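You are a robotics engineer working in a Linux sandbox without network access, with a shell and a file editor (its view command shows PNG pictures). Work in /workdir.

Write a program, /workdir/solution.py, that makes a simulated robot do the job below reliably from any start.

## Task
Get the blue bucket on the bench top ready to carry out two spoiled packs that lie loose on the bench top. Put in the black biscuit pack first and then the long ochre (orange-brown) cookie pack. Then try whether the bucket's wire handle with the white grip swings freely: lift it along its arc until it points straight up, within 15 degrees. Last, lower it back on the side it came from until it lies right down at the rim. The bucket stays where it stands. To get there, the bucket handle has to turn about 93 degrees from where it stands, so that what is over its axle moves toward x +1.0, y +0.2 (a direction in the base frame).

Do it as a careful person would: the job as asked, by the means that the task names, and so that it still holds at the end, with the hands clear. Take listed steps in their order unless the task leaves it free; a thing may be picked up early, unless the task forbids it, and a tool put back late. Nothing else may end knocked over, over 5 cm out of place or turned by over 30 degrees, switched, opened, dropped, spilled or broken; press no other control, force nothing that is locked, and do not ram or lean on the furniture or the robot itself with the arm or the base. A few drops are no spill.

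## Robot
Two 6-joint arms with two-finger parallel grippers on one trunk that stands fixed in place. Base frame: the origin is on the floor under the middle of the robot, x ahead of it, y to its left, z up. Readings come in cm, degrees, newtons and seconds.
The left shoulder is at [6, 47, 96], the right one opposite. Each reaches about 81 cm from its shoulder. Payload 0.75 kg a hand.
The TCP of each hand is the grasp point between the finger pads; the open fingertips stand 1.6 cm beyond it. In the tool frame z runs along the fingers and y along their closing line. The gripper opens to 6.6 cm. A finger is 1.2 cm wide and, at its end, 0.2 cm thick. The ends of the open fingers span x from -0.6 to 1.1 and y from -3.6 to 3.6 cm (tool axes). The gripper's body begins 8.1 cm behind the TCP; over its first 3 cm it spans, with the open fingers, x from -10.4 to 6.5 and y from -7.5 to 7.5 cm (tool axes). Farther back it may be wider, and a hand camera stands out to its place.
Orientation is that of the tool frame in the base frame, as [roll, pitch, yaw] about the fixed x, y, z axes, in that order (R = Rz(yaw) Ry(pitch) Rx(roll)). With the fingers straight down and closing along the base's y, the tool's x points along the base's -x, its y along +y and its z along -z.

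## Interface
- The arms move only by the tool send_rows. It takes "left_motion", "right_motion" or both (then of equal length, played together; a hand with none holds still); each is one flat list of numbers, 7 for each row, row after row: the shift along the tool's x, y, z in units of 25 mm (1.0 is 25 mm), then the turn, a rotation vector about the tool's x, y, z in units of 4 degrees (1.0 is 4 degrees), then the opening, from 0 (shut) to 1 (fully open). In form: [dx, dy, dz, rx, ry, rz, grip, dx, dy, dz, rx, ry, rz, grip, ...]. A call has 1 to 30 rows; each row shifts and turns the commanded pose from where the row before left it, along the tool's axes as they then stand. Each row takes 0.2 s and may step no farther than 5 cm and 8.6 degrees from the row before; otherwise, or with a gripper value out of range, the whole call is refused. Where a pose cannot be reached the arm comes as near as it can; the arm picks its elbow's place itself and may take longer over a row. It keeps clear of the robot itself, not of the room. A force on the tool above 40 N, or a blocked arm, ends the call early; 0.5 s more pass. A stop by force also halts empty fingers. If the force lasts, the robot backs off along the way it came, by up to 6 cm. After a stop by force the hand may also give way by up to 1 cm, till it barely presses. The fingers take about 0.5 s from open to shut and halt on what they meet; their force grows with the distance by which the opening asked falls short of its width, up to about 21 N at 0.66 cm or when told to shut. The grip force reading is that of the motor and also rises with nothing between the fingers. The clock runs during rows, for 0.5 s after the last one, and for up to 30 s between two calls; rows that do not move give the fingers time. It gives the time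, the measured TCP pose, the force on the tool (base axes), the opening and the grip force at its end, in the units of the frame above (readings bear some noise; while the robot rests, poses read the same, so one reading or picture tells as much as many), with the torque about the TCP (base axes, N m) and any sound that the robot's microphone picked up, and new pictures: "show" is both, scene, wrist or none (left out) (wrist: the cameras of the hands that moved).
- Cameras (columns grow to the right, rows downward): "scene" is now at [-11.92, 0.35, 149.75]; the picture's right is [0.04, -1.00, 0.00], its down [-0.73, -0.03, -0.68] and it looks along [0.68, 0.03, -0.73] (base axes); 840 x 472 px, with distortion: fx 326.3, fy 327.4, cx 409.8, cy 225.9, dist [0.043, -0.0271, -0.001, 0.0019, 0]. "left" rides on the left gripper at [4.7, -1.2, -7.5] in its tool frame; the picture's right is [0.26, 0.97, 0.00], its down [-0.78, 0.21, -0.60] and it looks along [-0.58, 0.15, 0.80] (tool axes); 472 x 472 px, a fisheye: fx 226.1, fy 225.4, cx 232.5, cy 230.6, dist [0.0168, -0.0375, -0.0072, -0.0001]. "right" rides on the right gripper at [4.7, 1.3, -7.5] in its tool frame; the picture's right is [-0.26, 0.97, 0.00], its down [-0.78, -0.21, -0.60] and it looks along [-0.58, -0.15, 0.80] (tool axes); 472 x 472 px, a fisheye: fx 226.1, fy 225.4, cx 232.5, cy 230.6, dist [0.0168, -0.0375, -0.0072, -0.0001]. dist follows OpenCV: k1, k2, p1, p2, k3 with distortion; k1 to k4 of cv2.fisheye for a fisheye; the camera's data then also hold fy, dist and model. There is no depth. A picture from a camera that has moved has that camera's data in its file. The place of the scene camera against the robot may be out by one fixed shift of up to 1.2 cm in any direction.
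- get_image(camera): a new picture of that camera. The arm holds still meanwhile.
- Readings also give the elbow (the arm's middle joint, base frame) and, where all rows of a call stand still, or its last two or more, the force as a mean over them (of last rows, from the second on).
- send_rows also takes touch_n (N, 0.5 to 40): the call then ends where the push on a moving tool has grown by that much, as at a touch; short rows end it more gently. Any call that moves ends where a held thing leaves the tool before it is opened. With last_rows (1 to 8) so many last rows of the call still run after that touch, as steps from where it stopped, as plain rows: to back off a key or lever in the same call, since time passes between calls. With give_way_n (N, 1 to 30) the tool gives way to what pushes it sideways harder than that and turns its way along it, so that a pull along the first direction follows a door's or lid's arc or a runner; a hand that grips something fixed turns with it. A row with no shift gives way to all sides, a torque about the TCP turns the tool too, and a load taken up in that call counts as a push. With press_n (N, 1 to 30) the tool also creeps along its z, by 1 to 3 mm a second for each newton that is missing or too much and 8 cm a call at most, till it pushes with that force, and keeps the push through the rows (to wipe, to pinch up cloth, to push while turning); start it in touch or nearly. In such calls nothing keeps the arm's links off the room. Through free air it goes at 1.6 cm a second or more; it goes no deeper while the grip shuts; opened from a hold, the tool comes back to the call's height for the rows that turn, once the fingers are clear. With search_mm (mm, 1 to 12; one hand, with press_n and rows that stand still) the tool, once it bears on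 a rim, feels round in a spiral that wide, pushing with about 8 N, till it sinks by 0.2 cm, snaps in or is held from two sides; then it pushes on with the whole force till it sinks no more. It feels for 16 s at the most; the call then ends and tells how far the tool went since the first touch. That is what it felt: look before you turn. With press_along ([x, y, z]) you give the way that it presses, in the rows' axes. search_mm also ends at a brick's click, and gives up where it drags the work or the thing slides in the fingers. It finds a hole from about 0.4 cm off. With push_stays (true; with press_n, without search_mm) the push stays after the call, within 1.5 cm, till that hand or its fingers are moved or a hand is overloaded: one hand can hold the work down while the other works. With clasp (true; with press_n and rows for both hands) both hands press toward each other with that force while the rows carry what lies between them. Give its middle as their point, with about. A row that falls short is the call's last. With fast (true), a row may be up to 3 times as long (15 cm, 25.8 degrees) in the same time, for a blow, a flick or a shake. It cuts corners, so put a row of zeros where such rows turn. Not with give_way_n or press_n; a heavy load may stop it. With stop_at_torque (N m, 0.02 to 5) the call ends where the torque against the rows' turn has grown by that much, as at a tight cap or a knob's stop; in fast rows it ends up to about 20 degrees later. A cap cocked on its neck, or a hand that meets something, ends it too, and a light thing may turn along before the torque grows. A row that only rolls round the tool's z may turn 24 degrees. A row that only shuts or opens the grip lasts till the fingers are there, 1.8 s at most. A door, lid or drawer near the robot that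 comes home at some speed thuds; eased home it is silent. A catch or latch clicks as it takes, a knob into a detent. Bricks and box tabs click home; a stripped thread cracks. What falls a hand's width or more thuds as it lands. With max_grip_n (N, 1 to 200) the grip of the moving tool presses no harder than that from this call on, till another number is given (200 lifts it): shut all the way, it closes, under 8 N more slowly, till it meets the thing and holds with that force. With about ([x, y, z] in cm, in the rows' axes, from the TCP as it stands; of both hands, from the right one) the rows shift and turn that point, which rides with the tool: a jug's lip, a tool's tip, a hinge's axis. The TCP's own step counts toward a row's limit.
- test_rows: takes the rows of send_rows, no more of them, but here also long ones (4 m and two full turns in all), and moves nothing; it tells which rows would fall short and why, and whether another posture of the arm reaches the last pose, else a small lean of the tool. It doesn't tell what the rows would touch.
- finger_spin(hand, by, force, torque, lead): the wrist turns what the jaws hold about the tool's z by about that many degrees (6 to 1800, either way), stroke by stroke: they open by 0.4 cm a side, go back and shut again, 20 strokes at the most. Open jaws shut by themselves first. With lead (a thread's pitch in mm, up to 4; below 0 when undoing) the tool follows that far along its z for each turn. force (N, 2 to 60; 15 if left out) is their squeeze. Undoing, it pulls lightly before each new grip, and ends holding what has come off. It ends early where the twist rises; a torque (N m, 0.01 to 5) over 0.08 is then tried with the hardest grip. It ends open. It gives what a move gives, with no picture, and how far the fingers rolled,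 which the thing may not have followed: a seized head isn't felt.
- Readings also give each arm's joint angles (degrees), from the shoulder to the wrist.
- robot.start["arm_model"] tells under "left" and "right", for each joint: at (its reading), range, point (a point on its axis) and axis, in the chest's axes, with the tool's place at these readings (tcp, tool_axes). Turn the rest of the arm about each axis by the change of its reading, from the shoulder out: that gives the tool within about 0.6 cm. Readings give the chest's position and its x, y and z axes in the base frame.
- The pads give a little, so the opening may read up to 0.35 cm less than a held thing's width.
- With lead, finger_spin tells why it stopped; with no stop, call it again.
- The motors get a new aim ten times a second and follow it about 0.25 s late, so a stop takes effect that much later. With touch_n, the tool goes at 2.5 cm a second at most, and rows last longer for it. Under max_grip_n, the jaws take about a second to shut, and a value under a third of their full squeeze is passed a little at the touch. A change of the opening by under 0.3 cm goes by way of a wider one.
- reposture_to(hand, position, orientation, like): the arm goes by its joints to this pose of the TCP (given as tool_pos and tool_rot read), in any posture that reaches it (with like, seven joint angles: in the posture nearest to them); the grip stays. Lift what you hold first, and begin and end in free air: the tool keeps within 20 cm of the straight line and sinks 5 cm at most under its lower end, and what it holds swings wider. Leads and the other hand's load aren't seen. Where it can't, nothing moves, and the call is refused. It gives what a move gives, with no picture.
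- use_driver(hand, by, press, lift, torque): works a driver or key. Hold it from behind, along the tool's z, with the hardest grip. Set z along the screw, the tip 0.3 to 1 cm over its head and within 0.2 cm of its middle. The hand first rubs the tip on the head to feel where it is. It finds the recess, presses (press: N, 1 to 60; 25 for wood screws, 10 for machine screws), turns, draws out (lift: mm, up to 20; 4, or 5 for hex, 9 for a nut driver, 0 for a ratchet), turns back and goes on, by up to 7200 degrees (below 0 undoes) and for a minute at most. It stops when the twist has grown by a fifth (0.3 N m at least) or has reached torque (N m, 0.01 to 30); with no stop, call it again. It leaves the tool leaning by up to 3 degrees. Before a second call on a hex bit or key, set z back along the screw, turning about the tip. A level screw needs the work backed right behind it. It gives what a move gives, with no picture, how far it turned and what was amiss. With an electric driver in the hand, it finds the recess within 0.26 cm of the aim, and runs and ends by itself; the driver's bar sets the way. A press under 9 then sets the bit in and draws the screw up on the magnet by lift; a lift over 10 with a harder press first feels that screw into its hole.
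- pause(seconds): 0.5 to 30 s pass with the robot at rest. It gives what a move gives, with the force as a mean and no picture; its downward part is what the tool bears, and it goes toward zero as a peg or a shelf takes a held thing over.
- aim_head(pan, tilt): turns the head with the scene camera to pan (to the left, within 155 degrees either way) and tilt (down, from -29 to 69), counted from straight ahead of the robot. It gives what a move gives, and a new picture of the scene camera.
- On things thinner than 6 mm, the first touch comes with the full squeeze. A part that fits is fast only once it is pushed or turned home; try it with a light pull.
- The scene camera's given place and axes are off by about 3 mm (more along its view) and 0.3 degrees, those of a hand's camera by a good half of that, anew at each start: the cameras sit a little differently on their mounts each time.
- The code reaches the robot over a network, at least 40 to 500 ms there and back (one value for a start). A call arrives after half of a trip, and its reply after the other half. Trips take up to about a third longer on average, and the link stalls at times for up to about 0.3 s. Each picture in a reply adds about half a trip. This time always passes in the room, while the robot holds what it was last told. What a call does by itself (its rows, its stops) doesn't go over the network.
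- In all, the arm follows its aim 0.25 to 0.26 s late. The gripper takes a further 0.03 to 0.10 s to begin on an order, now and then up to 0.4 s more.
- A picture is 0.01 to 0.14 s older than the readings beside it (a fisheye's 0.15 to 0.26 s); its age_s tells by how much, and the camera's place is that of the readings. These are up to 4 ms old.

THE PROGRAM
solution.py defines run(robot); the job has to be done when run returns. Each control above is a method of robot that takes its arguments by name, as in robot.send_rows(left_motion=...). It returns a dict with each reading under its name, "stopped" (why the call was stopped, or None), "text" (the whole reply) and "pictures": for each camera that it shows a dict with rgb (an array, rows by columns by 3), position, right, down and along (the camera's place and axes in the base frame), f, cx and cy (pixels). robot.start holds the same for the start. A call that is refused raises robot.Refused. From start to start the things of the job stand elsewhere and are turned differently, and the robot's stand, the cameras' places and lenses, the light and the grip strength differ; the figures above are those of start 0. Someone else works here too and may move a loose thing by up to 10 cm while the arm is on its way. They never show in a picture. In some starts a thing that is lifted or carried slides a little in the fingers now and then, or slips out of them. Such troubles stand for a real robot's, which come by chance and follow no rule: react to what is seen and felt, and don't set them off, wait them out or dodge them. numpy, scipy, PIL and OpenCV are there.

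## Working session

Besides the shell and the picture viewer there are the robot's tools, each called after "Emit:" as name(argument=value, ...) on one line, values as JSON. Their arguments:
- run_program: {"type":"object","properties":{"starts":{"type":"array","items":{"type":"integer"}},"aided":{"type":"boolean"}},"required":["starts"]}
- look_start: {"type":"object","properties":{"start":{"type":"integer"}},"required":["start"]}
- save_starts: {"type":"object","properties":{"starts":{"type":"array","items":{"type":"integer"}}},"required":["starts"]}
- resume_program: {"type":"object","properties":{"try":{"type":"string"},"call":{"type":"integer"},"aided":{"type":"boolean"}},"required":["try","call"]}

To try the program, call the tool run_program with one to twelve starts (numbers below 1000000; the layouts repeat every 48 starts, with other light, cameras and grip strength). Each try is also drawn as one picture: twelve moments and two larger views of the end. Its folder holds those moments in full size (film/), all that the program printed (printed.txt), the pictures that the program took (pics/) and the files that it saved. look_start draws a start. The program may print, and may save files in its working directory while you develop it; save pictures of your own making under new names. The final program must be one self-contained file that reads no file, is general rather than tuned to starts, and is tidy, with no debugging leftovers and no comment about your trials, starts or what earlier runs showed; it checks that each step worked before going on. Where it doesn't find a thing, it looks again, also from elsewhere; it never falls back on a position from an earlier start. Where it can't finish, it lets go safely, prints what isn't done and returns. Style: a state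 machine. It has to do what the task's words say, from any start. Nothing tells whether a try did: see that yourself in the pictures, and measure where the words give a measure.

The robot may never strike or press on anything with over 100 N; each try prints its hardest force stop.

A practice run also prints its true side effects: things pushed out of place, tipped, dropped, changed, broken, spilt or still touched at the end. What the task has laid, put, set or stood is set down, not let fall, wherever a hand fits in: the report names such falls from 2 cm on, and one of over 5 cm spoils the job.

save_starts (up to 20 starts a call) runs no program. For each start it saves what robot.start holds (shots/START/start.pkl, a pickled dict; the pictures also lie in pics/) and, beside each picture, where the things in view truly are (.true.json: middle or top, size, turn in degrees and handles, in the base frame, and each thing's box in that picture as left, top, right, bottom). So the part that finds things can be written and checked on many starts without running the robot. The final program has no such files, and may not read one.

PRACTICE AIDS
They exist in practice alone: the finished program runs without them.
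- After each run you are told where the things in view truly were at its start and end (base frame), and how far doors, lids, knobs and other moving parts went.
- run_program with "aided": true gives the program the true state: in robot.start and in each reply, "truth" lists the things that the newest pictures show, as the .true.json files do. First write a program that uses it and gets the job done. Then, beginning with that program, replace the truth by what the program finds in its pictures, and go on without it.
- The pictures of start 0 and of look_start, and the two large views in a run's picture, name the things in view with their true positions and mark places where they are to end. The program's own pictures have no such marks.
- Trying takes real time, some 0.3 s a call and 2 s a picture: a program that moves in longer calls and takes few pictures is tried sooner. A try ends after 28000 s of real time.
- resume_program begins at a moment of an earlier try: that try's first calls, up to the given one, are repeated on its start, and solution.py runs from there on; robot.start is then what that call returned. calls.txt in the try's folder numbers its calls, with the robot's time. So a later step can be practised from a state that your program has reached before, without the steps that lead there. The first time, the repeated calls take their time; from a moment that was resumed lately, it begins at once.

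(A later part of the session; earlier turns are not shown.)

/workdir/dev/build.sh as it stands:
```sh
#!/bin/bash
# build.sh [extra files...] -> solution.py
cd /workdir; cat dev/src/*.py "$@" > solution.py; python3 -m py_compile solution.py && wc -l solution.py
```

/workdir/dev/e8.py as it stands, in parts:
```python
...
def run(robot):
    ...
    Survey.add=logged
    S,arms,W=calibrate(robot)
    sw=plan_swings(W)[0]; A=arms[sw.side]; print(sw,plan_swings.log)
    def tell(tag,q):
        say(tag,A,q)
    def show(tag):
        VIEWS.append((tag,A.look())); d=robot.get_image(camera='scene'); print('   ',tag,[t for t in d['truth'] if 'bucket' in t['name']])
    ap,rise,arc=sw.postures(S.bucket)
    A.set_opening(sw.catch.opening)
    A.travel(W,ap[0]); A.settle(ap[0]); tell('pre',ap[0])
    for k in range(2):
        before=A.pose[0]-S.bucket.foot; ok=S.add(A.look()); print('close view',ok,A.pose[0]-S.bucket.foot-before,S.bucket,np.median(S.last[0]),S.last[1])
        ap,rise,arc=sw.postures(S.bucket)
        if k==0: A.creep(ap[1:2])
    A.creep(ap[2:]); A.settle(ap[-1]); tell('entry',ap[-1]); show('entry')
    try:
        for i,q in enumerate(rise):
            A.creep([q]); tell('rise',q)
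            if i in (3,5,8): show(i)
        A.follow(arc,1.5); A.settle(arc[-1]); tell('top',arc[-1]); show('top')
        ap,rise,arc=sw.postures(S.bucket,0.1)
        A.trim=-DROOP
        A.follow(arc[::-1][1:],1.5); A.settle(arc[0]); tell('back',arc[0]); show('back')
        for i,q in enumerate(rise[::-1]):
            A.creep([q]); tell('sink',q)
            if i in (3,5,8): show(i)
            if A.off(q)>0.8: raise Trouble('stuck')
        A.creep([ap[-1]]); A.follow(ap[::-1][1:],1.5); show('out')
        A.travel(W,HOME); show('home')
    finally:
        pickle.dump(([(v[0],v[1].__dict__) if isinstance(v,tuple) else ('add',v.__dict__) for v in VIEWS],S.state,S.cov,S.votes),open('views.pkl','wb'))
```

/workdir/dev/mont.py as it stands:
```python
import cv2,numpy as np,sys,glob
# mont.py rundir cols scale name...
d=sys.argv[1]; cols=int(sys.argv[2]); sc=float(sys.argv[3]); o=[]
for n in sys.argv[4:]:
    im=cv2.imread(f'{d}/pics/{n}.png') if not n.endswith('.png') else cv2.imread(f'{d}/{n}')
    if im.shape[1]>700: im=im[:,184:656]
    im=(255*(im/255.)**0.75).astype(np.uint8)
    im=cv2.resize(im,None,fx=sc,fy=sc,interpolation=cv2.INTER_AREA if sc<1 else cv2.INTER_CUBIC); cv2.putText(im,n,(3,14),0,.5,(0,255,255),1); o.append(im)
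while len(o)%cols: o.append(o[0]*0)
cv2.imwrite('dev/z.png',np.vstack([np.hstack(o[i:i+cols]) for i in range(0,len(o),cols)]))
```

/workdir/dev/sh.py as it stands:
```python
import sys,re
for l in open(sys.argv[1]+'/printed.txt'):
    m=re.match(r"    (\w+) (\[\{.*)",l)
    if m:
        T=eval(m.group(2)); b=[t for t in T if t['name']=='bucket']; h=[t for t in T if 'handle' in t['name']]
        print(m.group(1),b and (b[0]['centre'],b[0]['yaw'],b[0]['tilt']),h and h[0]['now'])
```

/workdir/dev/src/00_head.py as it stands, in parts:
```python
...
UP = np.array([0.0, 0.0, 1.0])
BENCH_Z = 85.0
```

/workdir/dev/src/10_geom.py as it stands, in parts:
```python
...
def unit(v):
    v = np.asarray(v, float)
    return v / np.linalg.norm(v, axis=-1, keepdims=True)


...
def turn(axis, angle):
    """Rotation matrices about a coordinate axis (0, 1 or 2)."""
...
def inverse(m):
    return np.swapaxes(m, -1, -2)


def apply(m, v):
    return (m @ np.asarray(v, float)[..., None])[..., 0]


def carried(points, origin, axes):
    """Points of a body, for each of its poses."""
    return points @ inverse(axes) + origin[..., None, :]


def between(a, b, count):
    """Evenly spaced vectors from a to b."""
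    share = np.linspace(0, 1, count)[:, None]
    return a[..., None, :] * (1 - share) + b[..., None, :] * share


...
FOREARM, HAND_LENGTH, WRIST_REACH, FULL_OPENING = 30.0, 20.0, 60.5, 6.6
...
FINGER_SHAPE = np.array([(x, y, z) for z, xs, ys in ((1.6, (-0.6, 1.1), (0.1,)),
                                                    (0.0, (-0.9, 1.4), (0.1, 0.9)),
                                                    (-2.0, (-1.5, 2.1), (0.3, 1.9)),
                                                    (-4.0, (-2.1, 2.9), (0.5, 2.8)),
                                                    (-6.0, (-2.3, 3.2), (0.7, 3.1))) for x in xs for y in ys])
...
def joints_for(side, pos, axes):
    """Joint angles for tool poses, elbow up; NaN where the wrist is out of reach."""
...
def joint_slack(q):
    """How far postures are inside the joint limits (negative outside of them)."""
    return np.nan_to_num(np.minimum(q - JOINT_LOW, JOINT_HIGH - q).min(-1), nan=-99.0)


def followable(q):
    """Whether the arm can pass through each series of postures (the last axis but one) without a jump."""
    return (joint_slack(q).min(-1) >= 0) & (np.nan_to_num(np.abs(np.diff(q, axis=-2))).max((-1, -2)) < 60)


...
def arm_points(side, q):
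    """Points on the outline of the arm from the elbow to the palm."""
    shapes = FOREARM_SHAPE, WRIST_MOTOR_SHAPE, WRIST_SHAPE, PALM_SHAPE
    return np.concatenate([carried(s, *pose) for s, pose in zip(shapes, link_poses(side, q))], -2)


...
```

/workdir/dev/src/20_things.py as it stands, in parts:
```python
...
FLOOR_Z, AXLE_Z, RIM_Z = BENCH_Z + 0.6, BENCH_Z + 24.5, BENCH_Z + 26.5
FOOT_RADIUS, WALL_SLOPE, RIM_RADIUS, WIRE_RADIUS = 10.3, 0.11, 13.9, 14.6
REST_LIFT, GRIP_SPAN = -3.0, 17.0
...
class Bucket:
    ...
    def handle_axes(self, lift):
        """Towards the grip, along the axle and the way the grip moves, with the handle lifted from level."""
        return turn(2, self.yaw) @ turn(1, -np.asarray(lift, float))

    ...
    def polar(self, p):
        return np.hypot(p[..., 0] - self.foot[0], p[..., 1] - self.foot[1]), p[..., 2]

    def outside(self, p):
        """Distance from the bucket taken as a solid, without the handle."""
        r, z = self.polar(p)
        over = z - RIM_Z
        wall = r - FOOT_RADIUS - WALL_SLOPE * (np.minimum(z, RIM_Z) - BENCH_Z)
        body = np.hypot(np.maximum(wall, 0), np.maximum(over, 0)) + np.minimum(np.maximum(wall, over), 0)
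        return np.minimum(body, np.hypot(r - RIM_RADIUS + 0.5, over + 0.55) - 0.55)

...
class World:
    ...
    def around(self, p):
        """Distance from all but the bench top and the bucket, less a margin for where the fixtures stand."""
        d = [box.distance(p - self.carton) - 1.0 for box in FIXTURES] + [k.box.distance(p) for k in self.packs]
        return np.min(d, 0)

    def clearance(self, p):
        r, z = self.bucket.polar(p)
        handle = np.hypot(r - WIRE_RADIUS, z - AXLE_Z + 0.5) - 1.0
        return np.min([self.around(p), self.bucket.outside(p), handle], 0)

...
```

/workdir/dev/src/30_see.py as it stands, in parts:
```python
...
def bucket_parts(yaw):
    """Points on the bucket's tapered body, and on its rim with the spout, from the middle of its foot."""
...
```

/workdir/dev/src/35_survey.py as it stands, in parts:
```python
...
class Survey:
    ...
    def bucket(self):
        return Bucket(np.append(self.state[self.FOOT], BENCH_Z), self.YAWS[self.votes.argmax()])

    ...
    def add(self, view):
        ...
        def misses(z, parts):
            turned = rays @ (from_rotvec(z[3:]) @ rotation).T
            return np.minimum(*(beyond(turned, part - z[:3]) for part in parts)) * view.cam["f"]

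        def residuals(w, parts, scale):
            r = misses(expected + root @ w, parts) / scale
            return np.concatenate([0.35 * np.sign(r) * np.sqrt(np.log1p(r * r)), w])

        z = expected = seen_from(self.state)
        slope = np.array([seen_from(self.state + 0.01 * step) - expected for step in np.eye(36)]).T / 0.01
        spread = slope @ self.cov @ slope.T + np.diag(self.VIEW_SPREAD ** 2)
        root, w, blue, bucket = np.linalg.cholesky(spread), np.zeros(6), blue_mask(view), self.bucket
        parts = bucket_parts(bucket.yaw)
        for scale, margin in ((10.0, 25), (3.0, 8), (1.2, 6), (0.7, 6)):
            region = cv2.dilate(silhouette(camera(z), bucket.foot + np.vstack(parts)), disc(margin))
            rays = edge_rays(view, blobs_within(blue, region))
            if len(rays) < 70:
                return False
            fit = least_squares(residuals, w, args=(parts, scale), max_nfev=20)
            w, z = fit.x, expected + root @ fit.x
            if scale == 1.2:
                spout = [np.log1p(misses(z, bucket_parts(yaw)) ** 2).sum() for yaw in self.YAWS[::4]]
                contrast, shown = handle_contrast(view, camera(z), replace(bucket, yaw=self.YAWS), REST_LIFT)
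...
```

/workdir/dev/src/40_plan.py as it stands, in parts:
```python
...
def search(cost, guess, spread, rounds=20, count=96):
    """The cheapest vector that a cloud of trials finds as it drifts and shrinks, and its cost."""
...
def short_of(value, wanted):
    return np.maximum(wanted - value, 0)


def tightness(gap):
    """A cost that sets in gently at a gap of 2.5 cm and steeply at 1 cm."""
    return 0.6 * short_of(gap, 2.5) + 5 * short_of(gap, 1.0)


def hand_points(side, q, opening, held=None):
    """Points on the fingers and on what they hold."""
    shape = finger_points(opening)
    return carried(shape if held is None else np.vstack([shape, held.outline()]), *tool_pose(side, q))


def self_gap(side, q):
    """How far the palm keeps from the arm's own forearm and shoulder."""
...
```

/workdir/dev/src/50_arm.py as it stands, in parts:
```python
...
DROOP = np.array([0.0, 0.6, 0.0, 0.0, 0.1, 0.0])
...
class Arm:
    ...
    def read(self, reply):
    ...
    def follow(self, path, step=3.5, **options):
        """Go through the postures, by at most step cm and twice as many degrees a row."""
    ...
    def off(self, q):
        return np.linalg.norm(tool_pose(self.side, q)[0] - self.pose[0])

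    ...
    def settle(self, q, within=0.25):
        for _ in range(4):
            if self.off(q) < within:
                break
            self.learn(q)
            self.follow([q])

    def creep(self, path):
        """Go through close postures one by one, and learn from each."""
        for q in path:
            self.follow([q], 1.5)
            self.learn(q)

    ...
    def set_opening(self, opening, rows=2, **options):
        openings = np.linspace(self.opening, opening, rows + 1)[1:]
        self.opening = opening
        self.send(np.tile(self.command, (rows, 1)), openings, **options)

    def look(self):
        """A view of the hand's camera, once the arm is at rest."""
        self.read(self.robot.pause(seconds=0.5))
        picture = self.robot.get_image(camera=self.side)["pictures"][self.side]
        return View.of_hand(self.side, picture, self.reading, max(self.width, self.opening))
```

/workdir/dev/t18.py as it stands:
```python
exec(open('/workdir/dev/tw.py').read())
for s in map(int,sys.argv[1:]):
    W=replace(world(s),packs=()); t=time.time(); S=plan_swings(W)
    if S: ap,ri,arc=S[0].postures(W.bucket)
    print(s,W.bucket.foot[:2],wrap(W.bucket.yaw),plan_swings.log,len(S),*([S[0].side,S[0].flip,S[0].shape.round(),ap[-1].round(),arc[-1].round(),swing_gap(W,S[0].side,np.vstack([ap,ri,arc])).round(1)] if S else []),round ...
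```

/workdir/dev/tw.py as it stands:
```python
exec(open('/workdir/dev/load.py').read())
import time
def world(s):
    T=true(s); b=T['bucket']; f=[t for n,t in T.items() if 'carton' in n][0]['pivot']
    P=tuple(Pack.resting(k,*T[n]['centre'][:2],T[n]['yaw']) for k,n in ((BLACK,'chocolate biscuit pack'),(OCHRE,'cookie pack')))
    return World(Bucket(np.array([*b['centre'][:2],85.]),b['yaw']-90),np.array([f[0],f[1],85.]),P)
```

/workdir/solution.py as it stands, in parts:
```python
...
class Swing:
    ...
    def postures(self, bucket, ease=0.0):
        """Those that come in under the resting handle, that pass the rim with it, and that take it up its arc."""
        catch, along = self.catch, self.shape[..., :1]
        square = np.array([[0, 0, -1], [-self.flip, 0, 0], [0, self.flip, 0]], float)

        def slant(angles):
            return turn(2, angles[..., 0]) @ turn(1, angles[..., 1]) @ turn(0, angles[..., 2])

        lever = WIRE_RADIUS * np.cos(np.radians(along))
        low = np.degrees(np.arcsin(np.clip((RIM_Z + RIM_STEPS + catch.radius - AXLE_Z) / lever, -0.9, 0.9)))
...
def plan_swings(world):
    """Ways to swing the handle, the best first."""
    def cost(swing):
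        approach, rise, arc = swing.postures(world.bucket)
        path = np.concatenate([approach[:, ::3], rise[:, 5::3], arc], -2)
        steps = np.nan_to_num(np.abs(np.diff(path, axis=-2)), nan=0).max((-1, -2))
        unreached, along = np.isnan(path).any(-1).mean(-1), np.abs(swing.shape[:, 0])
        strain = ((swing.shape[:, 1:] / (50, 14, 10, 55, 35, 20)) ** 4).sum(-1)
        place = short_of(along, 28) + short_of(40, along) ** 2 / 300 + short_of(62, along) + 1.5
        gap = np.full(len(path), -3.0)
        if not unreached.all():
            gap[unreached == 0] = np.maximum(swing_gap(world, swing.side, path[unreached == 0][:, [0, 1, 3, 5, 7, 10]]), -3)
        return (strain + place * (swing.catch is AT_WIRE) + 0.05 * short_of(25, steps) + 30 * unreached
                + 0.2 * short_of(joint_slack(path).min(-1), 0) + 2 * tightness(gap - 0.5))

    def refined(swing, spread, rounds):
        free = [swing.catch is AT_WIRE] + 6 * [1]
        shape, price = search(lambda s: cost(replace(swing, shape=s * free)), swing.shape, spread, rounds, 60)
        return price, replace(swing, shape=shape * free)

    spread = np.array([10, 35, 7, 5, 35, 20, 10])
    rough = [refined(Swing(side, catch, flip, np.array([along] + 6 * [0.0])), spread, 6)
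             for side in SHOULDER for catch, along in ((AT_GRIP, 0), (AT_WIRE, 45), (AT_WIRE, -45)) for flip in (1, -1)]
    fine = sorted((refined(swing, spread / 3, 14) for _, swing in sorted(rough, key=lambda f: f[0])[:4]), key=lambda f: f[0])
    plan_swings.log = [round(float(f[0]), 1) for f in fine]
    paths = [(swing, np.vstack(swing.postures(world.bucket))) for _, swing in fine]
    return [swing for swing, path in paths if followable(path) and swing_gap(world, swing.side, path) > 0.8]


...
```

View /workdir/dev/z.png

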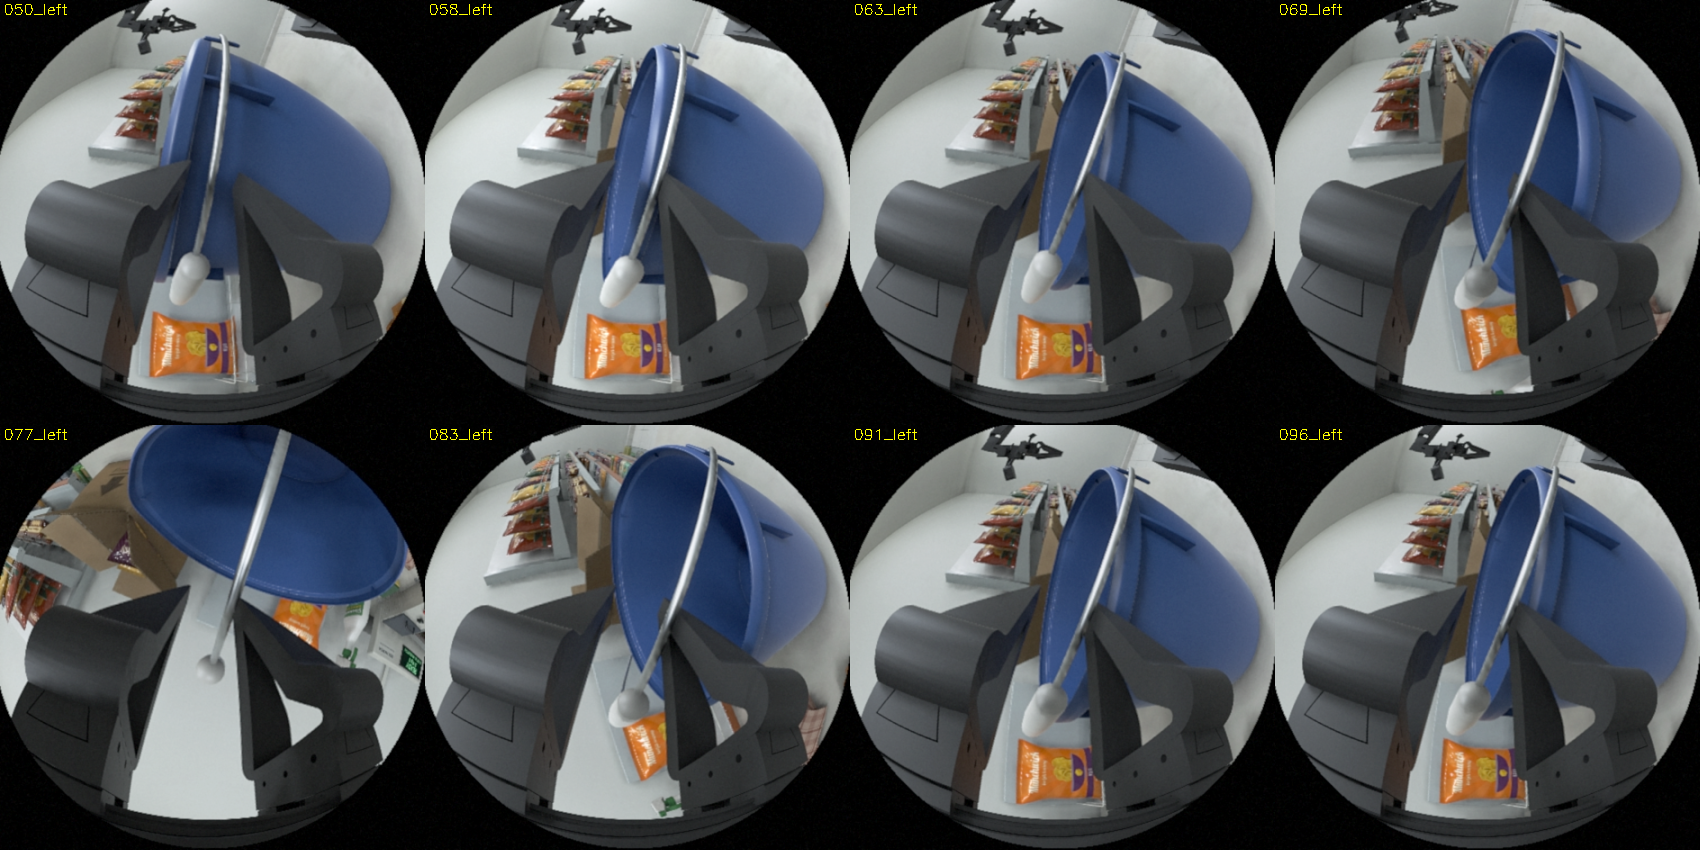

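```bash
cd /workdir
cat > dev/src/45_handle.py <<'E'


# ---------------------------------------------------------------- planning the handle's swing

TOP_LIFT = 84.0
# Heights of the lower finger over the rim at which the hand stops and corrects itself while it passes there.
RIM_STEPS = np.array([-2.0, -1.3, -0.6, 0.1, 0.8, 1.5, 2.2, 3.0])
# A swing's shape: the place along the wire, and the hand's tilt, slant and roll at the rim and at the top.
USUAL_SHAPE = np.array([0.0, -20.0, 0.0, 0.0, 0.0, 0.0, 0.0])
SHAPE_RANGE = np.array([np.inf, 15.0, 50.0, 12.0, 35.0, 55.0, 20.0])


@dataclass(frozen=True)
class Catch:
    """The handle's radius where it lies on the lower finger, how near to the bucket's axis that finger's tip
    passes the rim, and how far it reaches beyond the handle once it is over the rim."""
    radius: float
    tip: float
    depth: float


AT_GRIP, AT_WIRE = Catch(1.0, 14.1, 1.7), Catch(0.2, 13.95, 1.9)


@dataclass(frozen=True, eq=False)
class Swing:
    """A way to lift the handle between the open fingers; flip tells which of them lies under it.

    That finger slopes down to its tip, so that the handle slides on it rather than drags the bucket along.
    """
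    side: str
    catch: Catch
    flip: int
    shape: np.ndarray

    def postures(self, bucket, ease=0.0):
        """Those that come in under the resting handle, that pass the rim with it, and that take it up its arc."""
        catch, along = self.catch, self.shape[..., :1]
        square = np.array([[0, 0, -1], [-self.flip, 0, 0], [0, self.flip, 0]], float)

        def slant(angles):
            return turn(1, angles[..., 0]) @ turn(2, angles[..., 1]) @ turn(0, angles[..., 2])

        lever = WIRE_RADIUS * np.cos(np.radians(along))
        low = np.degrees(np.arcsin(np.clip((RIM_Z + RIM_STEPS + catch.radius - AXLE_Z) / lever, -0.9, 0.9)))
        lift = np.concatenate([0 * along + REST_LIFT, low, between(low[..., -1:], 0 * along + TOP_LIFT, 8)[..., 1:, 0]], -1)
        free = low[..., 4:5]
        m = inverse(bucket.handle_axes(free) @ turn(2, along)) @ turn(2, bucket.yaw + along) @ slant(self.shape[..., None, 1:4])
        begun = np.degrees(np.stack([np.arctan2(-m[..., 2, 0], m[..., 0, 0]), np.arcsin(m[..., 1, 0]),
                                     np.arctan2(-m[..., 1, 2], m[..., 1, 1])], -1))
        share = (short_of(free, lift) / (TOP_LIFT - free))[..., None]
        axes = (bucket.handle_axes(np.maximum(lift, free)) @ turn(2, along)
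                @ slant(begun + (self.shape[..., None, 4:] - begun) * share) @ square)
        wire = bucket.wire(along + 0 * lift, lift)
        pos = wire - apply(axes, [0.3, self.flip * (catch.radius - FULL_OPENING / 2), 1.6 - catch.depth])
        out = unit(wire - bucket.axle)
        out = unit(out - axes[..., 1] * (out * axes[..., 1]).sum(-1, keepdims=True))
        finger = (FINGER_SHAPE[:14] + [0, FULL_OPENING / 2, 0]) * [1, -self.flip, 1]
        for _ in range(3):
            r, z = bucket.polar(carried(finger, pos, axes))
            pos = pos + out * short_of(r, catch.tip + ease - 1.5 * short_of(RIM_Z + 0.3, z)).max(-1, keepdims=True)
        entry = pos[..., 0, :] - 0.9 * UP
        away = unit((out[..., 0, :] - axes[..., 0, :, 2]) * [1, 1, 0])
        lifting = joints_for(self.side, pos, axes)
        return (joints_for(self.side, between(entry + 6 * away, entry, 4), axes[..., :1, :, :]),
                lifting[..., :9, :], lifting[..., 9:, :])

    def gap(self, world, path):
        """The least gap round the arm in these postures, but for that between the lower finger and the bucket."""
        points, fingers = arm_points(self.side, path), hand_points(self.side, path, FULL_OPENING)
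        upper = np.split(fingers, 2, -2)[self.flip < 0]
        gaps = (world.clearance(points).min(-1), world.around(fingers[..., ::2, :]).min(-1),
                world.bucket.outside(upper).min(-1) + 1.5, self_gap(self.side, path) + 2.0,
                points[..., 2].min(-1) - BENCH_Z, joint_slack(path) * 0.5 + 1.5)
        return np.min(gaps, 0).min(-1)


def plan_swings(world):
    """Ways to swing the handle, the best first."""
    def cost(swing):
        approach, rise, arc = swing.postures(world.bucket)
        path = np.concatenate([approach[:, ::3], rise[:, 5::3], arc], -2)
        steps = np.nan_to_num(np.abs(np.diff(path, axis=-2)), nan=0).max((-1, -2))
        unreached, along = np.isnan(path).any(-1).mean(-1), np.abs(swing.shape[:, 0])
        strain = (((swing.shape - USUAL_SHAPE) / SHAPE_RANGE) ** 4).sum(-1) + np.abs(swing.shape - USUAL_SHAPE)[:, 1] / 30
        place = short_of(along, 28) + short_of(40, along) ** 2 / 300 + short_of(62, along) + 1.5
        gap = np.full(len(path), -3.0)
        if not unreached.all():
            gap[unreached == 0] = np.maximum(swing.gap(world, path[unreached == 0][:, [0, 1, 3, 5, 7, 10]]), -3)
        return (strain + place * (swing.catch is AT_WIRE) + 0.05 * short_of(25, steps) + 30 * unreached
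                + 0.2 * short_of(joint_slack(path).min(-1), 0) + 2 * tightness(gap - 0.5))

    def refined(swing, spread, rounds):
        free = [swing.catch is AT_WIRE] + 6 * [1]
        shape, price = search(lambda s: cost(replace(swing, shape=s * free)), swing.shape, spread, rounds, 60)
        return price, replace(swing, shape=shape * free)

    spread = np.array([10, 9, 35, 6, 20, 35, 10])
    rough = [refined(Swing(side, catch, flip, np.append(along, USUAL_SHAPE[1:])), spread, 6)
             for side in SHOULDER for catch, along in ((AT_GRIP, 0), (AT_WIRE, 45), (AT_WIRE, -45)) for flip in (1, -1)]
    fine = sorted((refined(swing, spread / 3, 14) for _, swing in sorted(rough, key=lambda f: f[0])[:4]), key=lambda f: f[0])
    plan_swings.log = [round(float(f[0]), 1) for f in fine]
    paths = [(swing, np.vstack(swing.postures(world.bucket))) for _, swing in fine]
    return [swing for swing, path in paths if followable(path) and swing.gap(world, path) > 0.8]
E
sed -i 's/swing_gap(W,S\[0\].side,/S[0].gap(W,/' dev/t18.py
python3 - <<'E'
p='/workdir/dev/src/35_survey.py'; s=open(p).read()
s=s.replace('''for part in parts)) * view.cam["f"]''','''for part in parts)) * sharpness''')
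s=s.replace('''        parts = bucket_parts(bucket.yaw)
        for scale''','''        parts = bucket_parts(bucket.yaw)
        sharpness = min(view.cam["f"], 10 * bucket.outside(bucket.foot + expected[:3]))
        for scale''')
open(p,'w').write(s)
E
export OMP_NUM_THREADS=1; python3 dev/t18.py 0 1 2 4 6 12 13 14 15 > /tmp/a.txt & python3 dev/t18.py 16 18 21 24 26 29 30 31 34 > /tmp/b.txt; wait; cat /tmp/a.txt /tmp/b.txt
```

```text
0 [44.2  7.9] -171.0 [0.3, 1.5, 1.5, 1.5] 4 left 1 [  0. -18.   8.   2.  18. -38.   1.] [-83.  25.  74.  70.  97. -10.] [-43.  26.  25.  -7.  86.  43.] 3.0 4.7
1 [48.2 -3. ] 85.0 [1.5, 1.5, 2.5, 3.1] 4 left 1 [ 41. -20.  16.   2.   9.  15.  -1.] [-55.  -4. 110.  78.  16.  11.] [-70.  35.  26.  42.  78. 122.] 3.5 4.2
2 [40.  -0.8] 76.0 [0.8, 1.5, 1.5, 3.8] 4 left -1 [  0. -18.  10.   2.  23.  47.  -7.] [-20.  13.  91. -75.  70.  10.] [-61.  29.  25.  18.  76. -49.] 3.0 4.4
4 [56.  -5.8] 91.0 [1.8, 1.8, 2.1, 2.8] 4 left 1 [ 44. -20.   9.  -1.  21.  29.  -5.] [-53.  10.  93.  65.  18.  25.] [-67.  43.  25.  58.  58. 110.] 3.0 4.0
6 [48.5  0.9] 69.0 [1.3, 1.5, 1.8, 2.6] 4 left -1 [ -0. -19.  13.   4.  24.  55.  -8.] [-15.  36.  55. -71.  82.  -2.] [-51.  32.  25.  11.  64. -37.] 3.0 4.2
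12 [42.4 -4.2] 22.0 [1.5, 1.9, 21.0, 23.8] 2 left -1 [ 40. -20.   7.   1.  -2.   6.  -2.] [-23.  42.  41. -70.  90.  -5.] [-49.  12.  57. -17.  68.  18.] 3.2 4.2
13 [ 54.6 -10. ] -17.0 [13.5, 13.5, 21.6, 29.5] 2 right 1 [-68. -27. -52.   5. -18.  21.  -2.] [ 17.   4. 102.  88.  21. -31.] [ 22.   3.  81.  28.  58. -39.] 1.4 3.9
14 [37.8 -1.5] -6.0 [1.7, 2.0, 3.7, 3.9] 4 left -1 [ 44. -20.  30.  -3.  -3.   7.   0.] [-24.  43.  40. -73.  89.   6.] [-35.  11.  63. -45.  80.  54.] 2.7 4.6
15 [53.9  6.2] 24.0 [1.8, 2.1, 60.1, 102.0] 2 left -1 [ 46. -20.  32.  -3.  -3.   3.  -2.] [-10.  28.  66. -74.  66.  12.] [-27.  12.  62. -31.  69.  38.] 3.0 2.9
16 [49.8  1.7] -104.0 [1.7, 1.8, 1.9, 2.3] 4 left 1 [-44. -20. -30.   2.  -0.  -7.   2.] [-77.  44.  39.  71.  80.  -1.] [-63.  17.  54.  40.  77. -46.] 1.6 4.2
18 [53.7  9.8] -92.0 [1.7, 2.1, 2.2, 2.3] 3 left -1 [-46. -20. -40.   7.  -2.  -9.   3.] [-69.  29.  67.  76.  69. 160.] [-59.  10.  67.  47.  73. 122.] 1.5 4.1
21 [ 54.1 -15. ] -27.0 [13.9, 14.0, 39.1, 39.5] 1 right 1 [-68. -26. -53.   4.  -7.  19.  -2.] [ 16.  -5. 114. 103.  13. -42.] [ 15.  -4.  90.  36.  61. -46.] 1.5 3.8
24 [47.5 -1. ] 26.0 [1.5, 1.9, 24.1, 33.4] 2 left -1 [ 40. -20.  10.  -0.   2.   5.  -0.] [-18.  42.  40. -70.  88.  -5.] [-40.  16.  52. -24.  73.  20.] 2.0 4.1
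26 [52.   2.9] -76.0 [1.5, 1.6, 3.7, 4.5] 2 right 1 [-40. -20.   8.  -1.   7. -13.   2.] [29.  8. 95. 75. 42.  6.] [ 62.  34.  25. -29.  74.  43.] 3.1 4.2
29 [49.5  1.7] 22.0 [1.6, 2.0, 36.6, 37.5] 1 left -1 [ 43. -20.  24.  -2.  -0.   8.  -1.] [-15.  34.  57. -71.  76.   6.] [-34.  10.  63. -33.  66.  34.] 3.0 4.0
30 [45.5  9. ] 6.0 [1.8, 1.8, 22.8, 24.8] 1 left -1 [ 46. -20.  33.  -3.   6.  10.   2.] [ -9.  30.  64. -74.  83.  17.] [-16.   8.  71. -56.  86.  60.] 3.0 4.4
31 [51.1  8.6] 10.0 [2.2, 2.3, 34.6, 35.8] 1 left -1 [ 52. -20.  38.  -4.  -4.  -3.   1.] [ -8.  27.  69. -76.  69.  18.] [-19.  11.  63. -41.  79.  53.] 3.0 4.2
34 [ 51.9 -11.1] -3.0 [4.3, 6.8, 28.9, 30.9] 1 left -1 [ 62. -19.  46.  -5. -18.  -4.  -8.] [-30.  45.  40. -66.  48.  -1.] [-37.  33.  40. -37.  62.  54.] 2.8 4.3
```

```bash
cd /workdir; cat >> dev/aid.py <<'E'
import builtins
def print(*a,**k):
    with open('log.txt','a') as f: builtins.print(*a,file=f)
E
sed -i "s#/printed.txt#/log.txt#" dev/sh.py
python3 - <<'E'
p='/workdir/dev/e8.py'; s=open(p).read()
s=s.replace("    A.set_opening(sw.catch.opening)\n","")
s=s.replace("A.follow(arc,1.5); A.settle(arc[-1]); tell","A.creep(arc); A.settle(arc[-1]); tell")
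s=s.replace("        A.trim=-DROOP\n","").replace("A.follow(arc[::-1][1:],1.5); A.settle(arc[0]);","A.creep(arc[::-1][1:]);")
s=s.replace("A.off(q)>0.8","A.off(q)>1.0").replace("VIEWS.append((tag,A.look()))","tag in (3,'top') and VIEWS.append((tag,A.look()))")
open(p,'w').write(s)
E
dev/build.sh dev/aid.py dev/e8.py
```

```text
1206 solution.py
```

Emit:
run_program(starts=[1,13,34,3], aided=true)

```text
start 1: the program ran to its end; ended at 133 s after 87 calls; force stops 0; side effects: none; picture: runs/016_start1/film.png
truly, at the start (base frame, cm): chocolate biscuit pack middle [41.2, -28.5, 88.7], turned -102.0 degrees; bucket middle [48.2, -3.0, 98.2], turned 175.0 degrees; cookie pack middle [41.9, 25.4, 88.3], turned -83.0 degrees; bucket handle middle [49.3, 10.2, 108.8], turned to 93.0 degrees (shut 93.0, open -93.0); stock carton left flap middle [53.8, -42.0, 108.6], turned to 52.3 degrees (shut -90.0, open 60.0); print key middle [64.0, 49.5, 93.3], slid to -0.0 (shut 0.0, open 0.3); clear key middle [64.0, 44.5, 93.3], slid to -0.0 (shut 0.0, open 0.3)
truly, at the end (base frame, cm): chocolate biscuit pack middle [41.2, -28.5, 88.7], turned -102.0 degrees; bucket middle [50.1, -5.0, 98.2], turned 178.0 degrees; cookie pack middle [41.9, 25.4, 88.3], turned -83.0 degrees; bucket handle middle [50.5, 8.3, 108.8], turned to 93.0 degrees (shut 93.0, open -93.0); stock carton left flap middle [53.8, -42.0, 108.6], turned to 52.3 degrees (shut -90.0, open 60.0); clear key middle [64.0, 44.5, 93.3], slid to -0.0 (shut 0.0, open 0.3); print key middle [64.0, 49.5, 93.3], slid to -0.0 (shut 0.0, open 0.3)
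truly, parts that move: bucket handle turns from 93 (shut) to -93 (open) degrees: 93 at the start, 10.2 to 93 on the way, 93 at the end; stock carton left flap turns from -90 (shut) to 60 (open) degrees: 52.3 at the start, 52.3 to 52.3 on the way, 52.3 at the end; print key slides from 0 (shut) to 3 (open) mm: -0 at the start, -0 to -0 on the way, -0 at the end; clear key slides from 0 (shut) to 3 (open) mm: -0 at the start, -0 to -0 on the way, -0 at the end; stock carton back flap turns from -90 (shut) to 60 (open) degrees: 38.2 at the start, 38.2 to 38.2 on the way, 38.2 at the end

start 13: the program ran to its end; ended at 154 s after 89 calls; force stops 0; side effects: none; picture: runs/016_start13/film.png
truly, at the start (base frame, cm): chocolate biscuit pack middle [32.4, -19.3, 88.7], turned 99.0 degrees; bucket middle [54.6, -10.0, 98.2], turned 73.0 degrees; cookie pack middle [47.2, 22.0, 88.3], turned -24.0 degrees; stock carton left flap middle [58.8, -47.0, 108.6], turned to 52.3 degrees (shut -90.0, open 60.0)
truly, at the end (base frame, cm): chocolate biscuit pack middle [32.4, -19.3, 88.7], turned 99.0 degrees; bucket middle [54.3, -9.7, 98.2], turned 71.0 degrees; cookie pack middle [47.2, 22.0, 88.3], turned -24.0 degrees; stock carton left flap middle [58.8, -47.0, 108.6], turned to 52.3 degrees (shut -90.0, open 60.0)
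truly, parts that move: stock carton left flap turns from -90 (shut) to 60 (open) degrees: 52.3 at the start, 52.3 to 52.3 on the way, 52.3 at the end; bucket handle turns from 93 (shut) to -93 (open) degrees: 93 at the start, 82.7 to 93 on the way, 93 at the end; clear key slides from 0 (shut) to 3 (open) mm: -0 at the start, -0 to -0 on the way, -0 at the end; print key slides from 0 (shut) to 3 (open) mm: -0 at the start, -0 to -0 on the way, -0 at the end; stock carton back flap turns from -90 (shut) to 60 (open) degrees: 38.2 at the start, 38.2 to 38.2 on the way, 38.2 at the end

start 34: the program crashed; ended at 156 s after 78 calls; force stops 0; side effects: none; picture: runs/016_start34/film.png
truly, at the start (base frame, cm): chocolate biscuit pack middle [32.5, -36.4, 88.7], turned 104.0 degrees; bucket middle [51.9, -11.1, 98.2], turned 87.0 degrees; cookie pack middle [37.2, 22.8, 88.3], turned -56.0 degrees; stock carton left flap middle [53.8, -42.0, 108.6], turned to 52.3 degrees (shut -90.0, open 60.0); print key middle [64.0, 49.5, 93.3], slid to -0.0 (shut 0.0, open 0.3); clear key middle [64.0, 44.5, 93.3], slid to -0.0 (shut 0.0, open 0.3)
truly, at the end (base frame, cm): chocolate biscuit pack middle [32.5, -36.4, 88.7], turned 104.0 degrees; bucket middle [49.7, -11.2, 98.2], turned 99.0 degrees; cookie pack middle [37.2, 22.8, 88.3], turned -56.0 degrees; bucket handle middle [62.8, -9.0, 108.8], turned to 93.0 degrees (shut 93.0, open -93.0); stock carton left flap middle [53.8, -42.0, 108.6], turned to 52.3 degrees (shut -90.0, open 60.0); stock carton back flap middle [77.0, -26.1, 110.2], turned to 36.2 degrees (shut -90.0, open 60.0); checked cloth middle [58.5, 24.4, 86.9], its own corners [[55.6, 23.6, 85.1], [61.9, 17.8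, 85.3], [52.6, 22.1, 85.2], [56.0, 37.9, 85.5]], 17% lying open; crisp bag middle [94.1, 13.5, 99.9], turned -89.0 degrees
truly, parts that move: stock carton left flap turns from -90 (shut) to 60 (open) degrees: 52.3 at the start, 52.3 to 52.3 on the way, 52.3 at the end; print key slides from 0 (shut) to 3 (open) mm: -0 at the start, -0 to -0 on the way, -0 at the end; clear key slides from 0 (shut) to 3 (open) mm: -0 at the start, -0 to -0 on the way, -0 at the end; bucket handle turns from 93 (shut) to -93 (open) degrees: 93 at the start, 34.1 to 93 on the way, 93 at the end; station power switch turns from -12 (shut) to 12 (open) degrees: 12 at the start, 12 to 12 on the way, 12 at the end; stock carton back flap turns from -90 (shut) to 60 (open) degrees: 38.2 at the start, 36.2 to 38.2 on the way, 36.2 at the end; stock carton front flap turns from -90 (shut) to 60 (open) degrees: 55.4 at the start, 55.4 to 55.4 on the way, 55.4 at the end; spray bottle trigger turns from 0 (shut) to 20 (open) degrees: -0 at the start, -0 to -0 on the way, -0 at the end
Traceback (most recent call last):
  File "solution.py", line 1202, in run
    if A.off(q)>1.0: raise Trouble('stuck')
                     ^^^^^^^^^^^^^^^^^^^^^^
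<run_path>.Trouble: stuck

start 3: the program ran to its end; ended at 135 s after 89 calls; force stops 0; side effects: none; picture: runs/016_start3/film.png
truly, at the start (base frame, cm): chocolate biscuit pack middle [27.9, -26.6, 88.7], turned -12.0 degrees; bucket middle [47.0, -4.2, 98.2], turned -95.0 degrees; cookie pack middle [40.0, 37.6, 88.3], turned 33.0 degrees; bucket handle middle [33.8, -3.1, 108.8], turned to 93.0 degrees (shut 93.0, open -93.0); stock carton left flap middle [53.8, -42.0, 108.6], turned to 52.3 degrees (shut -90.0, open 60.0); print key middle [64.0, 49.5, 93.3], slid to -0.0 (shut 0.0, open 0.3); clear key middle [64.0, 44.5, 93.3], slid to -0.0 (shut 0.0, open 0.3)
truly, at the end (base frame, cm): chocolate biscuit pack middle [27.9, -26.6, 88.7], turned -12.0 degrees; bucket middle [47.1, -4.2, 98.2], turned -95.0 degrees; cookie pack middle [40.0, 37.6, 88.3], turned 33.0 degrees; bucket handle middle [33.9, -3.1, 108.8], turned to 93.0 degrees (shut 93.0, open -93.0); stock carton left flap middle [53.8, -42.0, 108.6], turned to 52.3 degrees (shut -90.0, open 60.0); clear key middle [64.0, 44.5, 93.3], slid to -0.0 (shut 0.0, open 0.3); print key middle [64.0, 49.5, 93.3], slid to -0.0 (shut 0.0, open 0.3)
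truly, parts that move: bucket handle turns from 93 (shut) to -93 (open) degrees: 93 at the start, 5 to 93 on the way, 93 at the end; stock carton left flap turns from -90 (shut) to 60 (open) degrees: 52.3 at the start, 52.3 to 52.3 on the way, 52.3 at the end; print key slides from 0 (shut) to 3 (open) mm: -0 at the start, -0 to -0 on the way, -0 at the end; clear key slides from 0 (shut) to 3 (open) mm: -0 at the start, -0 to -0 on the way, -0 at the end; stock carton back flap turns from -90 (shut) to 60 (open) degrees: 38.2 at the start, 38.2 to 38.2 on the way, 38.2 at the end
```

```bash
cd /workdir; for s in 1 13 34 3; do echo == $s; python3 dev/sh.py runs/016_start$s | tr '\n' ';' | sed 's/, 98.2//g'; echo; grep -E "^(close|Swing|right \[|true)" runs/016_start$s/log.txt | cut -c1-200 | sed 's/Bucket(foot=array//; s/np.float64//; s/catch=Catch([^)]*)//'; done; grep -E "^(rise|top|back|sink)" runs/016_start1/log.txt | cut -c1-100; f=""; for s in 1 13 34; do f="$f $(ls runs/016_start$s/pics/*.png | grep -v scene | tail -4 | sed 's/runs\///')"; done; echo $f; python3 dev/mont.py runs 4 0.8 $f
```

```text
== 1
entry ([48.2, -3.0], 175.0, 0) 93.0;3 ([48.2, -3.1], 176.0, 0) 81.3;5 ([48.2, -3.1], 176.0, 0) 73.1;8 ([48.3, -3.4, 98.3], 177.0, 0) 63.6;top ([48.2, -3.4], 177.0, 0) 10.2;back ([48.2, -3.4], 178.0, 0) 56.3;3 ([48.1, -3.4], 178.0, 0) 93.0;5 ([48.1, -3.4], 178.0, 0) 93.0;8 ([48.1, -3.4, 98.3], 178.0, 0) 93.0;out ([46.5, 0.1, 100.5], -176.0, 16) 93.0;home ([50.1, -5.0], 178.0, 0) 93.0;
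true ([48.2, -3. , 85. ]), yaw=85.0)
right [True, True, True, True] [ 0.16  0.06 -0.08  0.09 -0.16 -2.13 -0.15  0.18] [-0.03 -0.01 -0.17 -0.04 -0.07 -0.01] ([48.1 , -2.86, 85.  ]), yaw=(85.0))
Swing(side='left', , flip=1, shape=array([ 40.6 , -19.99,  15.33,   1.3 ,   9.16,  13.7 ,  -0.21])) [1.5, 1.5, 2.5, 3.0]
close view True [-0.01 -0.02 -0.03] ([48.1 , -2.86, 85.  ]), yaw=(85.0)) 0.32836658163181903 [ 0.15 -0.3   0.2  -0.39 -0.09 -0.06]
close view True [ 0.01 -0.03  0.02] ([48.1 , -2.86, 85.  ]), yaw=(85.0)) 0.3790143103868621 [-0.15 -0.03  0.06 -0.12 -0.05 -0.2 ]
== 13
entry ([54.6, -10.0], 73.0, 0) 93.0;3 ([54.3, -9.7], 71.0, 0) 93.0;5 ([54.3, -9.7], 71.0, 0) 93.0;8 ([54.3, -9.7], 71.0, 0) 93.0;top ([54.3, -9.7], 71.0, 0) 93.0;back ([54.3, -9.7], 71.0, 0) 93.0;3 ([54.3, -9.7], 71.0, 0) 93.0;5 ([54.3, -9.7], 71.0, 0) 93.0;8 ([54.3, -9.7], 71.0, 0) 93.0;out ([54.3, -9.7], 71.0, 0) 93.0;home ([54.3, -9.7], 71.0, 0) 93.0;
true ([ 54.6, -10. ,  85. ]), yaw=-17.0)
right [True, False, True, True] [-0.78 -0.25  0.24  1.28  1.12 -5.05  0.   -0.12] [ 0.08  0.03 -0.15  0.02 -0.06 -0.01] ([ 54.27, -10.25,  85.  ]), yaw=(340.0))
Swing(side='right', , flip=1, shape=array([-66.94, -28.5 , -52.2 ,   3.26, -19.11,  23.22,   1.89])) [12.4, 12.5, 52.3, 97.2]
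close view True [-0.01  0.06 -0.01] ([ 54.25, -10.26,  85.  ]), yaw=(340.0)) 0.21769816647036863 [ 0.01  0.31  0.24  0.04 -0.11  0.13]
close view True [0.03 0.01 0.03] ([ 54.24, -10.27,  85.  ]), yaw=(340.0)) 0.1817310277929871 [-0.02  0.08 -0.   -0.05  0.    0.05]
== 34
entry ([51.9, -11.1], 87.0, 0) 93.0;3 ([51.9, -11.1, 98.3], 88.0, 0) 77.2;5 ([51.7, -11.1], 88.0, 0) 74.8;8 ([50.8, -11.3], 93.0, 0) 52.0;top ([49.7, -11.2], 99.0, 0) 35.0;back ([49.7, -11.2], 99.0, 0) 55.4;3 ([49.7, -11.2], 99.0, 0) 93.0;
true ([ 51.9, -11.1,  85. ]), yaw=-3.0)
right [True, True, True, True] [-0.85  0.21 -0.39  1.88  0.92 -1.66 -0.    0.22] [-0.08  0.11  0.04 -0.01 -0.07 -0.  ] ([ 51.68, -11.08,  85.  ]), yaw=(358.0))
Swing(side='left', , flip=-1, shape=array([ 61.97, -19.9 ,  43.88,  -5.26, -10.72,  -0.68,   4.45])) [3.8, 6.2, 29.1, 30.4]
close view False [ 0.01 -0.02  0.02] ([ 51.68, -11.08,  85.  ]), yaw=(358.0)) 0.9037078886643951 [-0.03 -0.13 -0.48  0.22  0.14 -0.18]
close view False [ 0.04 -0.01  0.  ] ([ 51.68, -11.08,  85.  ]), yaw=(358.0)) 0.8678241965417399 [-0.02 -0.09 -0.41  0.24 -0.02 -0.13]
== 3
entry ([47.0, -4.2], -95.0, 0) 93.0;3 ([47.0, -4.2], -95.0, 0) 80.6;5 ([47.0, -4.2], -95.0, 0) 75.8;8 ([47.1, -4.2], -95.0, 0) 66.6;top ([47.1, -4.2], -95.0, 0) 5.4;back ([47.1, -4.2], -95.0, 0) 57.2;3 ([47.1, -4.2], -95.0, 0) 76.1;5 ([47.1, -4.2], -95.0, 0) 82.5;8 ([47.1, -4.2], -95.0, 0) 91.8;out ([47.1, -4.2], -95.0, 0) 93.0;home ([47.1, -4.2], -95.0, 0) 93.0;
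true ([47. , -4.2, 85. ]), yaw=-185.0)
right [True, True, True, True] [-1.35  0.14 -0.46  4.    1.22  1.96  0.04 -0.16] [ 0.15  0.13 -0.2  -0.03 -0.11 -0.  ] ([46.84, -4.13, 85.  ]), yaw=(176.0))
Swing(side='right', , flip=-1, shape=array([  0.  , -18.53,   9.38,   3.1 ,  24.19,  47.44,  -6.48])) [0.8, 1.5, 1.5, 1.5]
close view True [ 0.06 -0.06 -0.14] ([46.87, -4.11, 85.  ]), yaw=(176.0)) 0.5277407897193152 [ 0.29 -0.17 -1.03 -0.58 -0.25 -0.07]
close view False [-0.    0.02  0.07] ([46.87, -4.11, 85.  ]), yaw=(176.0)) 0.5747649551714578 [ 0.07  0.06 -0.26 -0.29 -0.26 -0.01]
rise left t 81.1 p [ 39.75   8.68 111.7 ] err [ 0.14 -0.09 -0.45] f [2.4, -1.9, -8.0] w 6.59 0.0 q [
rise left t 82.3 p [ 39.72   8.77 112.63] err [ 0.11 -0.   -0.29] f [3.9, 0.3, -7.9] w 6.59 0.0 q [-
rise left t 83.3 p [ 39.61   8.84 113.4 ] err [ 0.02  0.08 -0.23] f [2.4, 0.1, -5.0] w 6.59 0.0 q [-
rise left t 84.6 p [ 39.38   8.6  114.35] err [-0.16 -0.13 -0.01] f [2.5, -0.3, -8.1] w 6.59 0.0 q [
rise left t 87.1 p [ 39.24   8.59 115.14] err [-0.23 -0.08  0.05] f [2.7, 0.0, -10.0] w 6.59 0.1 q [
rise left t 88.3 p [ 39.41   8.6  116.05] err [-0.01  0.08  0.25] f [-6.2, 10.7, -7.8] w 6.59 0.1 q 
rise left t 89.6 p [ 39.51   8.04 116.78] err [-0.03  0.23  0.44] f [-7.0, 13.2, -7.1] w 6.59 0.0 q 
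rise left t 90.8 p [ 39.94   6.86 116.78] err [0.06 0.07 0.08] f [-7.5, 14.3, -7.6] w 6.59 0.0 q [-5
rise left t 91.9 p [ 39.98   5.83 117.24] err [ 0.03 -0.15 -0.02] f [-7.7, 14.4, -8.2] w 6.59 0.0 q 
top left t 102.2 p [ 38.25  -3.95 120.72] err [ 0.04 -0.   -0.08] f [-8.0, 24.9, -15.8] w 6.59 0.1 q
back left t 112.7 p [ 39.69   4.99 118.55] err [-0.04  0.14  0.2 ] f [8.4, -17.0, 7.9] w 6.59 0.0 q 
sink left t 114.2 p [ 39.95   6.02 117.47] err [0.   0.04 0.21] f [8.5, -15.8, 6.3] w 6.59 0.1 q [-5
sink left t 115.4 p [ 39.82   6.87 116.76] err [0.   0.   0.03] f [8.9, -15.5, 5.4] w 6.59 0.0 q [-5
sink left t 116.6 p [ 39.51   7.95 116.47] err [0.02 0.06 0.09] f [9.7, -14.3, 4.8] w 6.59 0.2 q [-5
sink left t 117.8 p [ 39.41   8.73 115.98] err [0.04 0.14 0.14] f [7.6, -14.8, 4.7] w 6.59 0.1 q [-5
sink left t 120.5 p [ 39.34   8.89 115.36] err [-0.07  0.14  0.24] f [1.5, -5.7, 6.9] w 6.59 0.1 q [
sink left t 121.5 p [ 39.4    8.91 114.84] err [-0.08  0.1   0.45] f [-2.3, -2.8, 5.0] w 6.59 0.0 q 
sink left t 122.7 p [ 39.62   8.89 113.81] err [0.09 0.05 0.13] f [0.7, 0.0, 6.7] w 6.59 0.0 q [-55.
sink left t 123.7 p [ 39.53   8.92 113.01] err [-0.02  0.06  0.05] f [-0.8, -1.7, 6.1] w 6.59 0.0 q 
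sink left t 124.9 p [ 39.49   8.87 112.87] err [-0.06  0.02  0.68] f [0.2, -3.3, 7.7] w 6.51 0.0 q [
016_start1/pics/044_left.png 016_start1/pics/055_left.png 016_start1/pics/074_left.png 016_start1/pics/090_left.png 016_start13/pics/049_right.png 016_start13/pics/059_right.png 016_start13/pics/078_right.png 016_start13/pics/094_right.png 016_start34/pics/049_left.png 016_start34/pics/060_left.png 016_start34/pics/078_left.png 016_start34/pics/095_left.png
```

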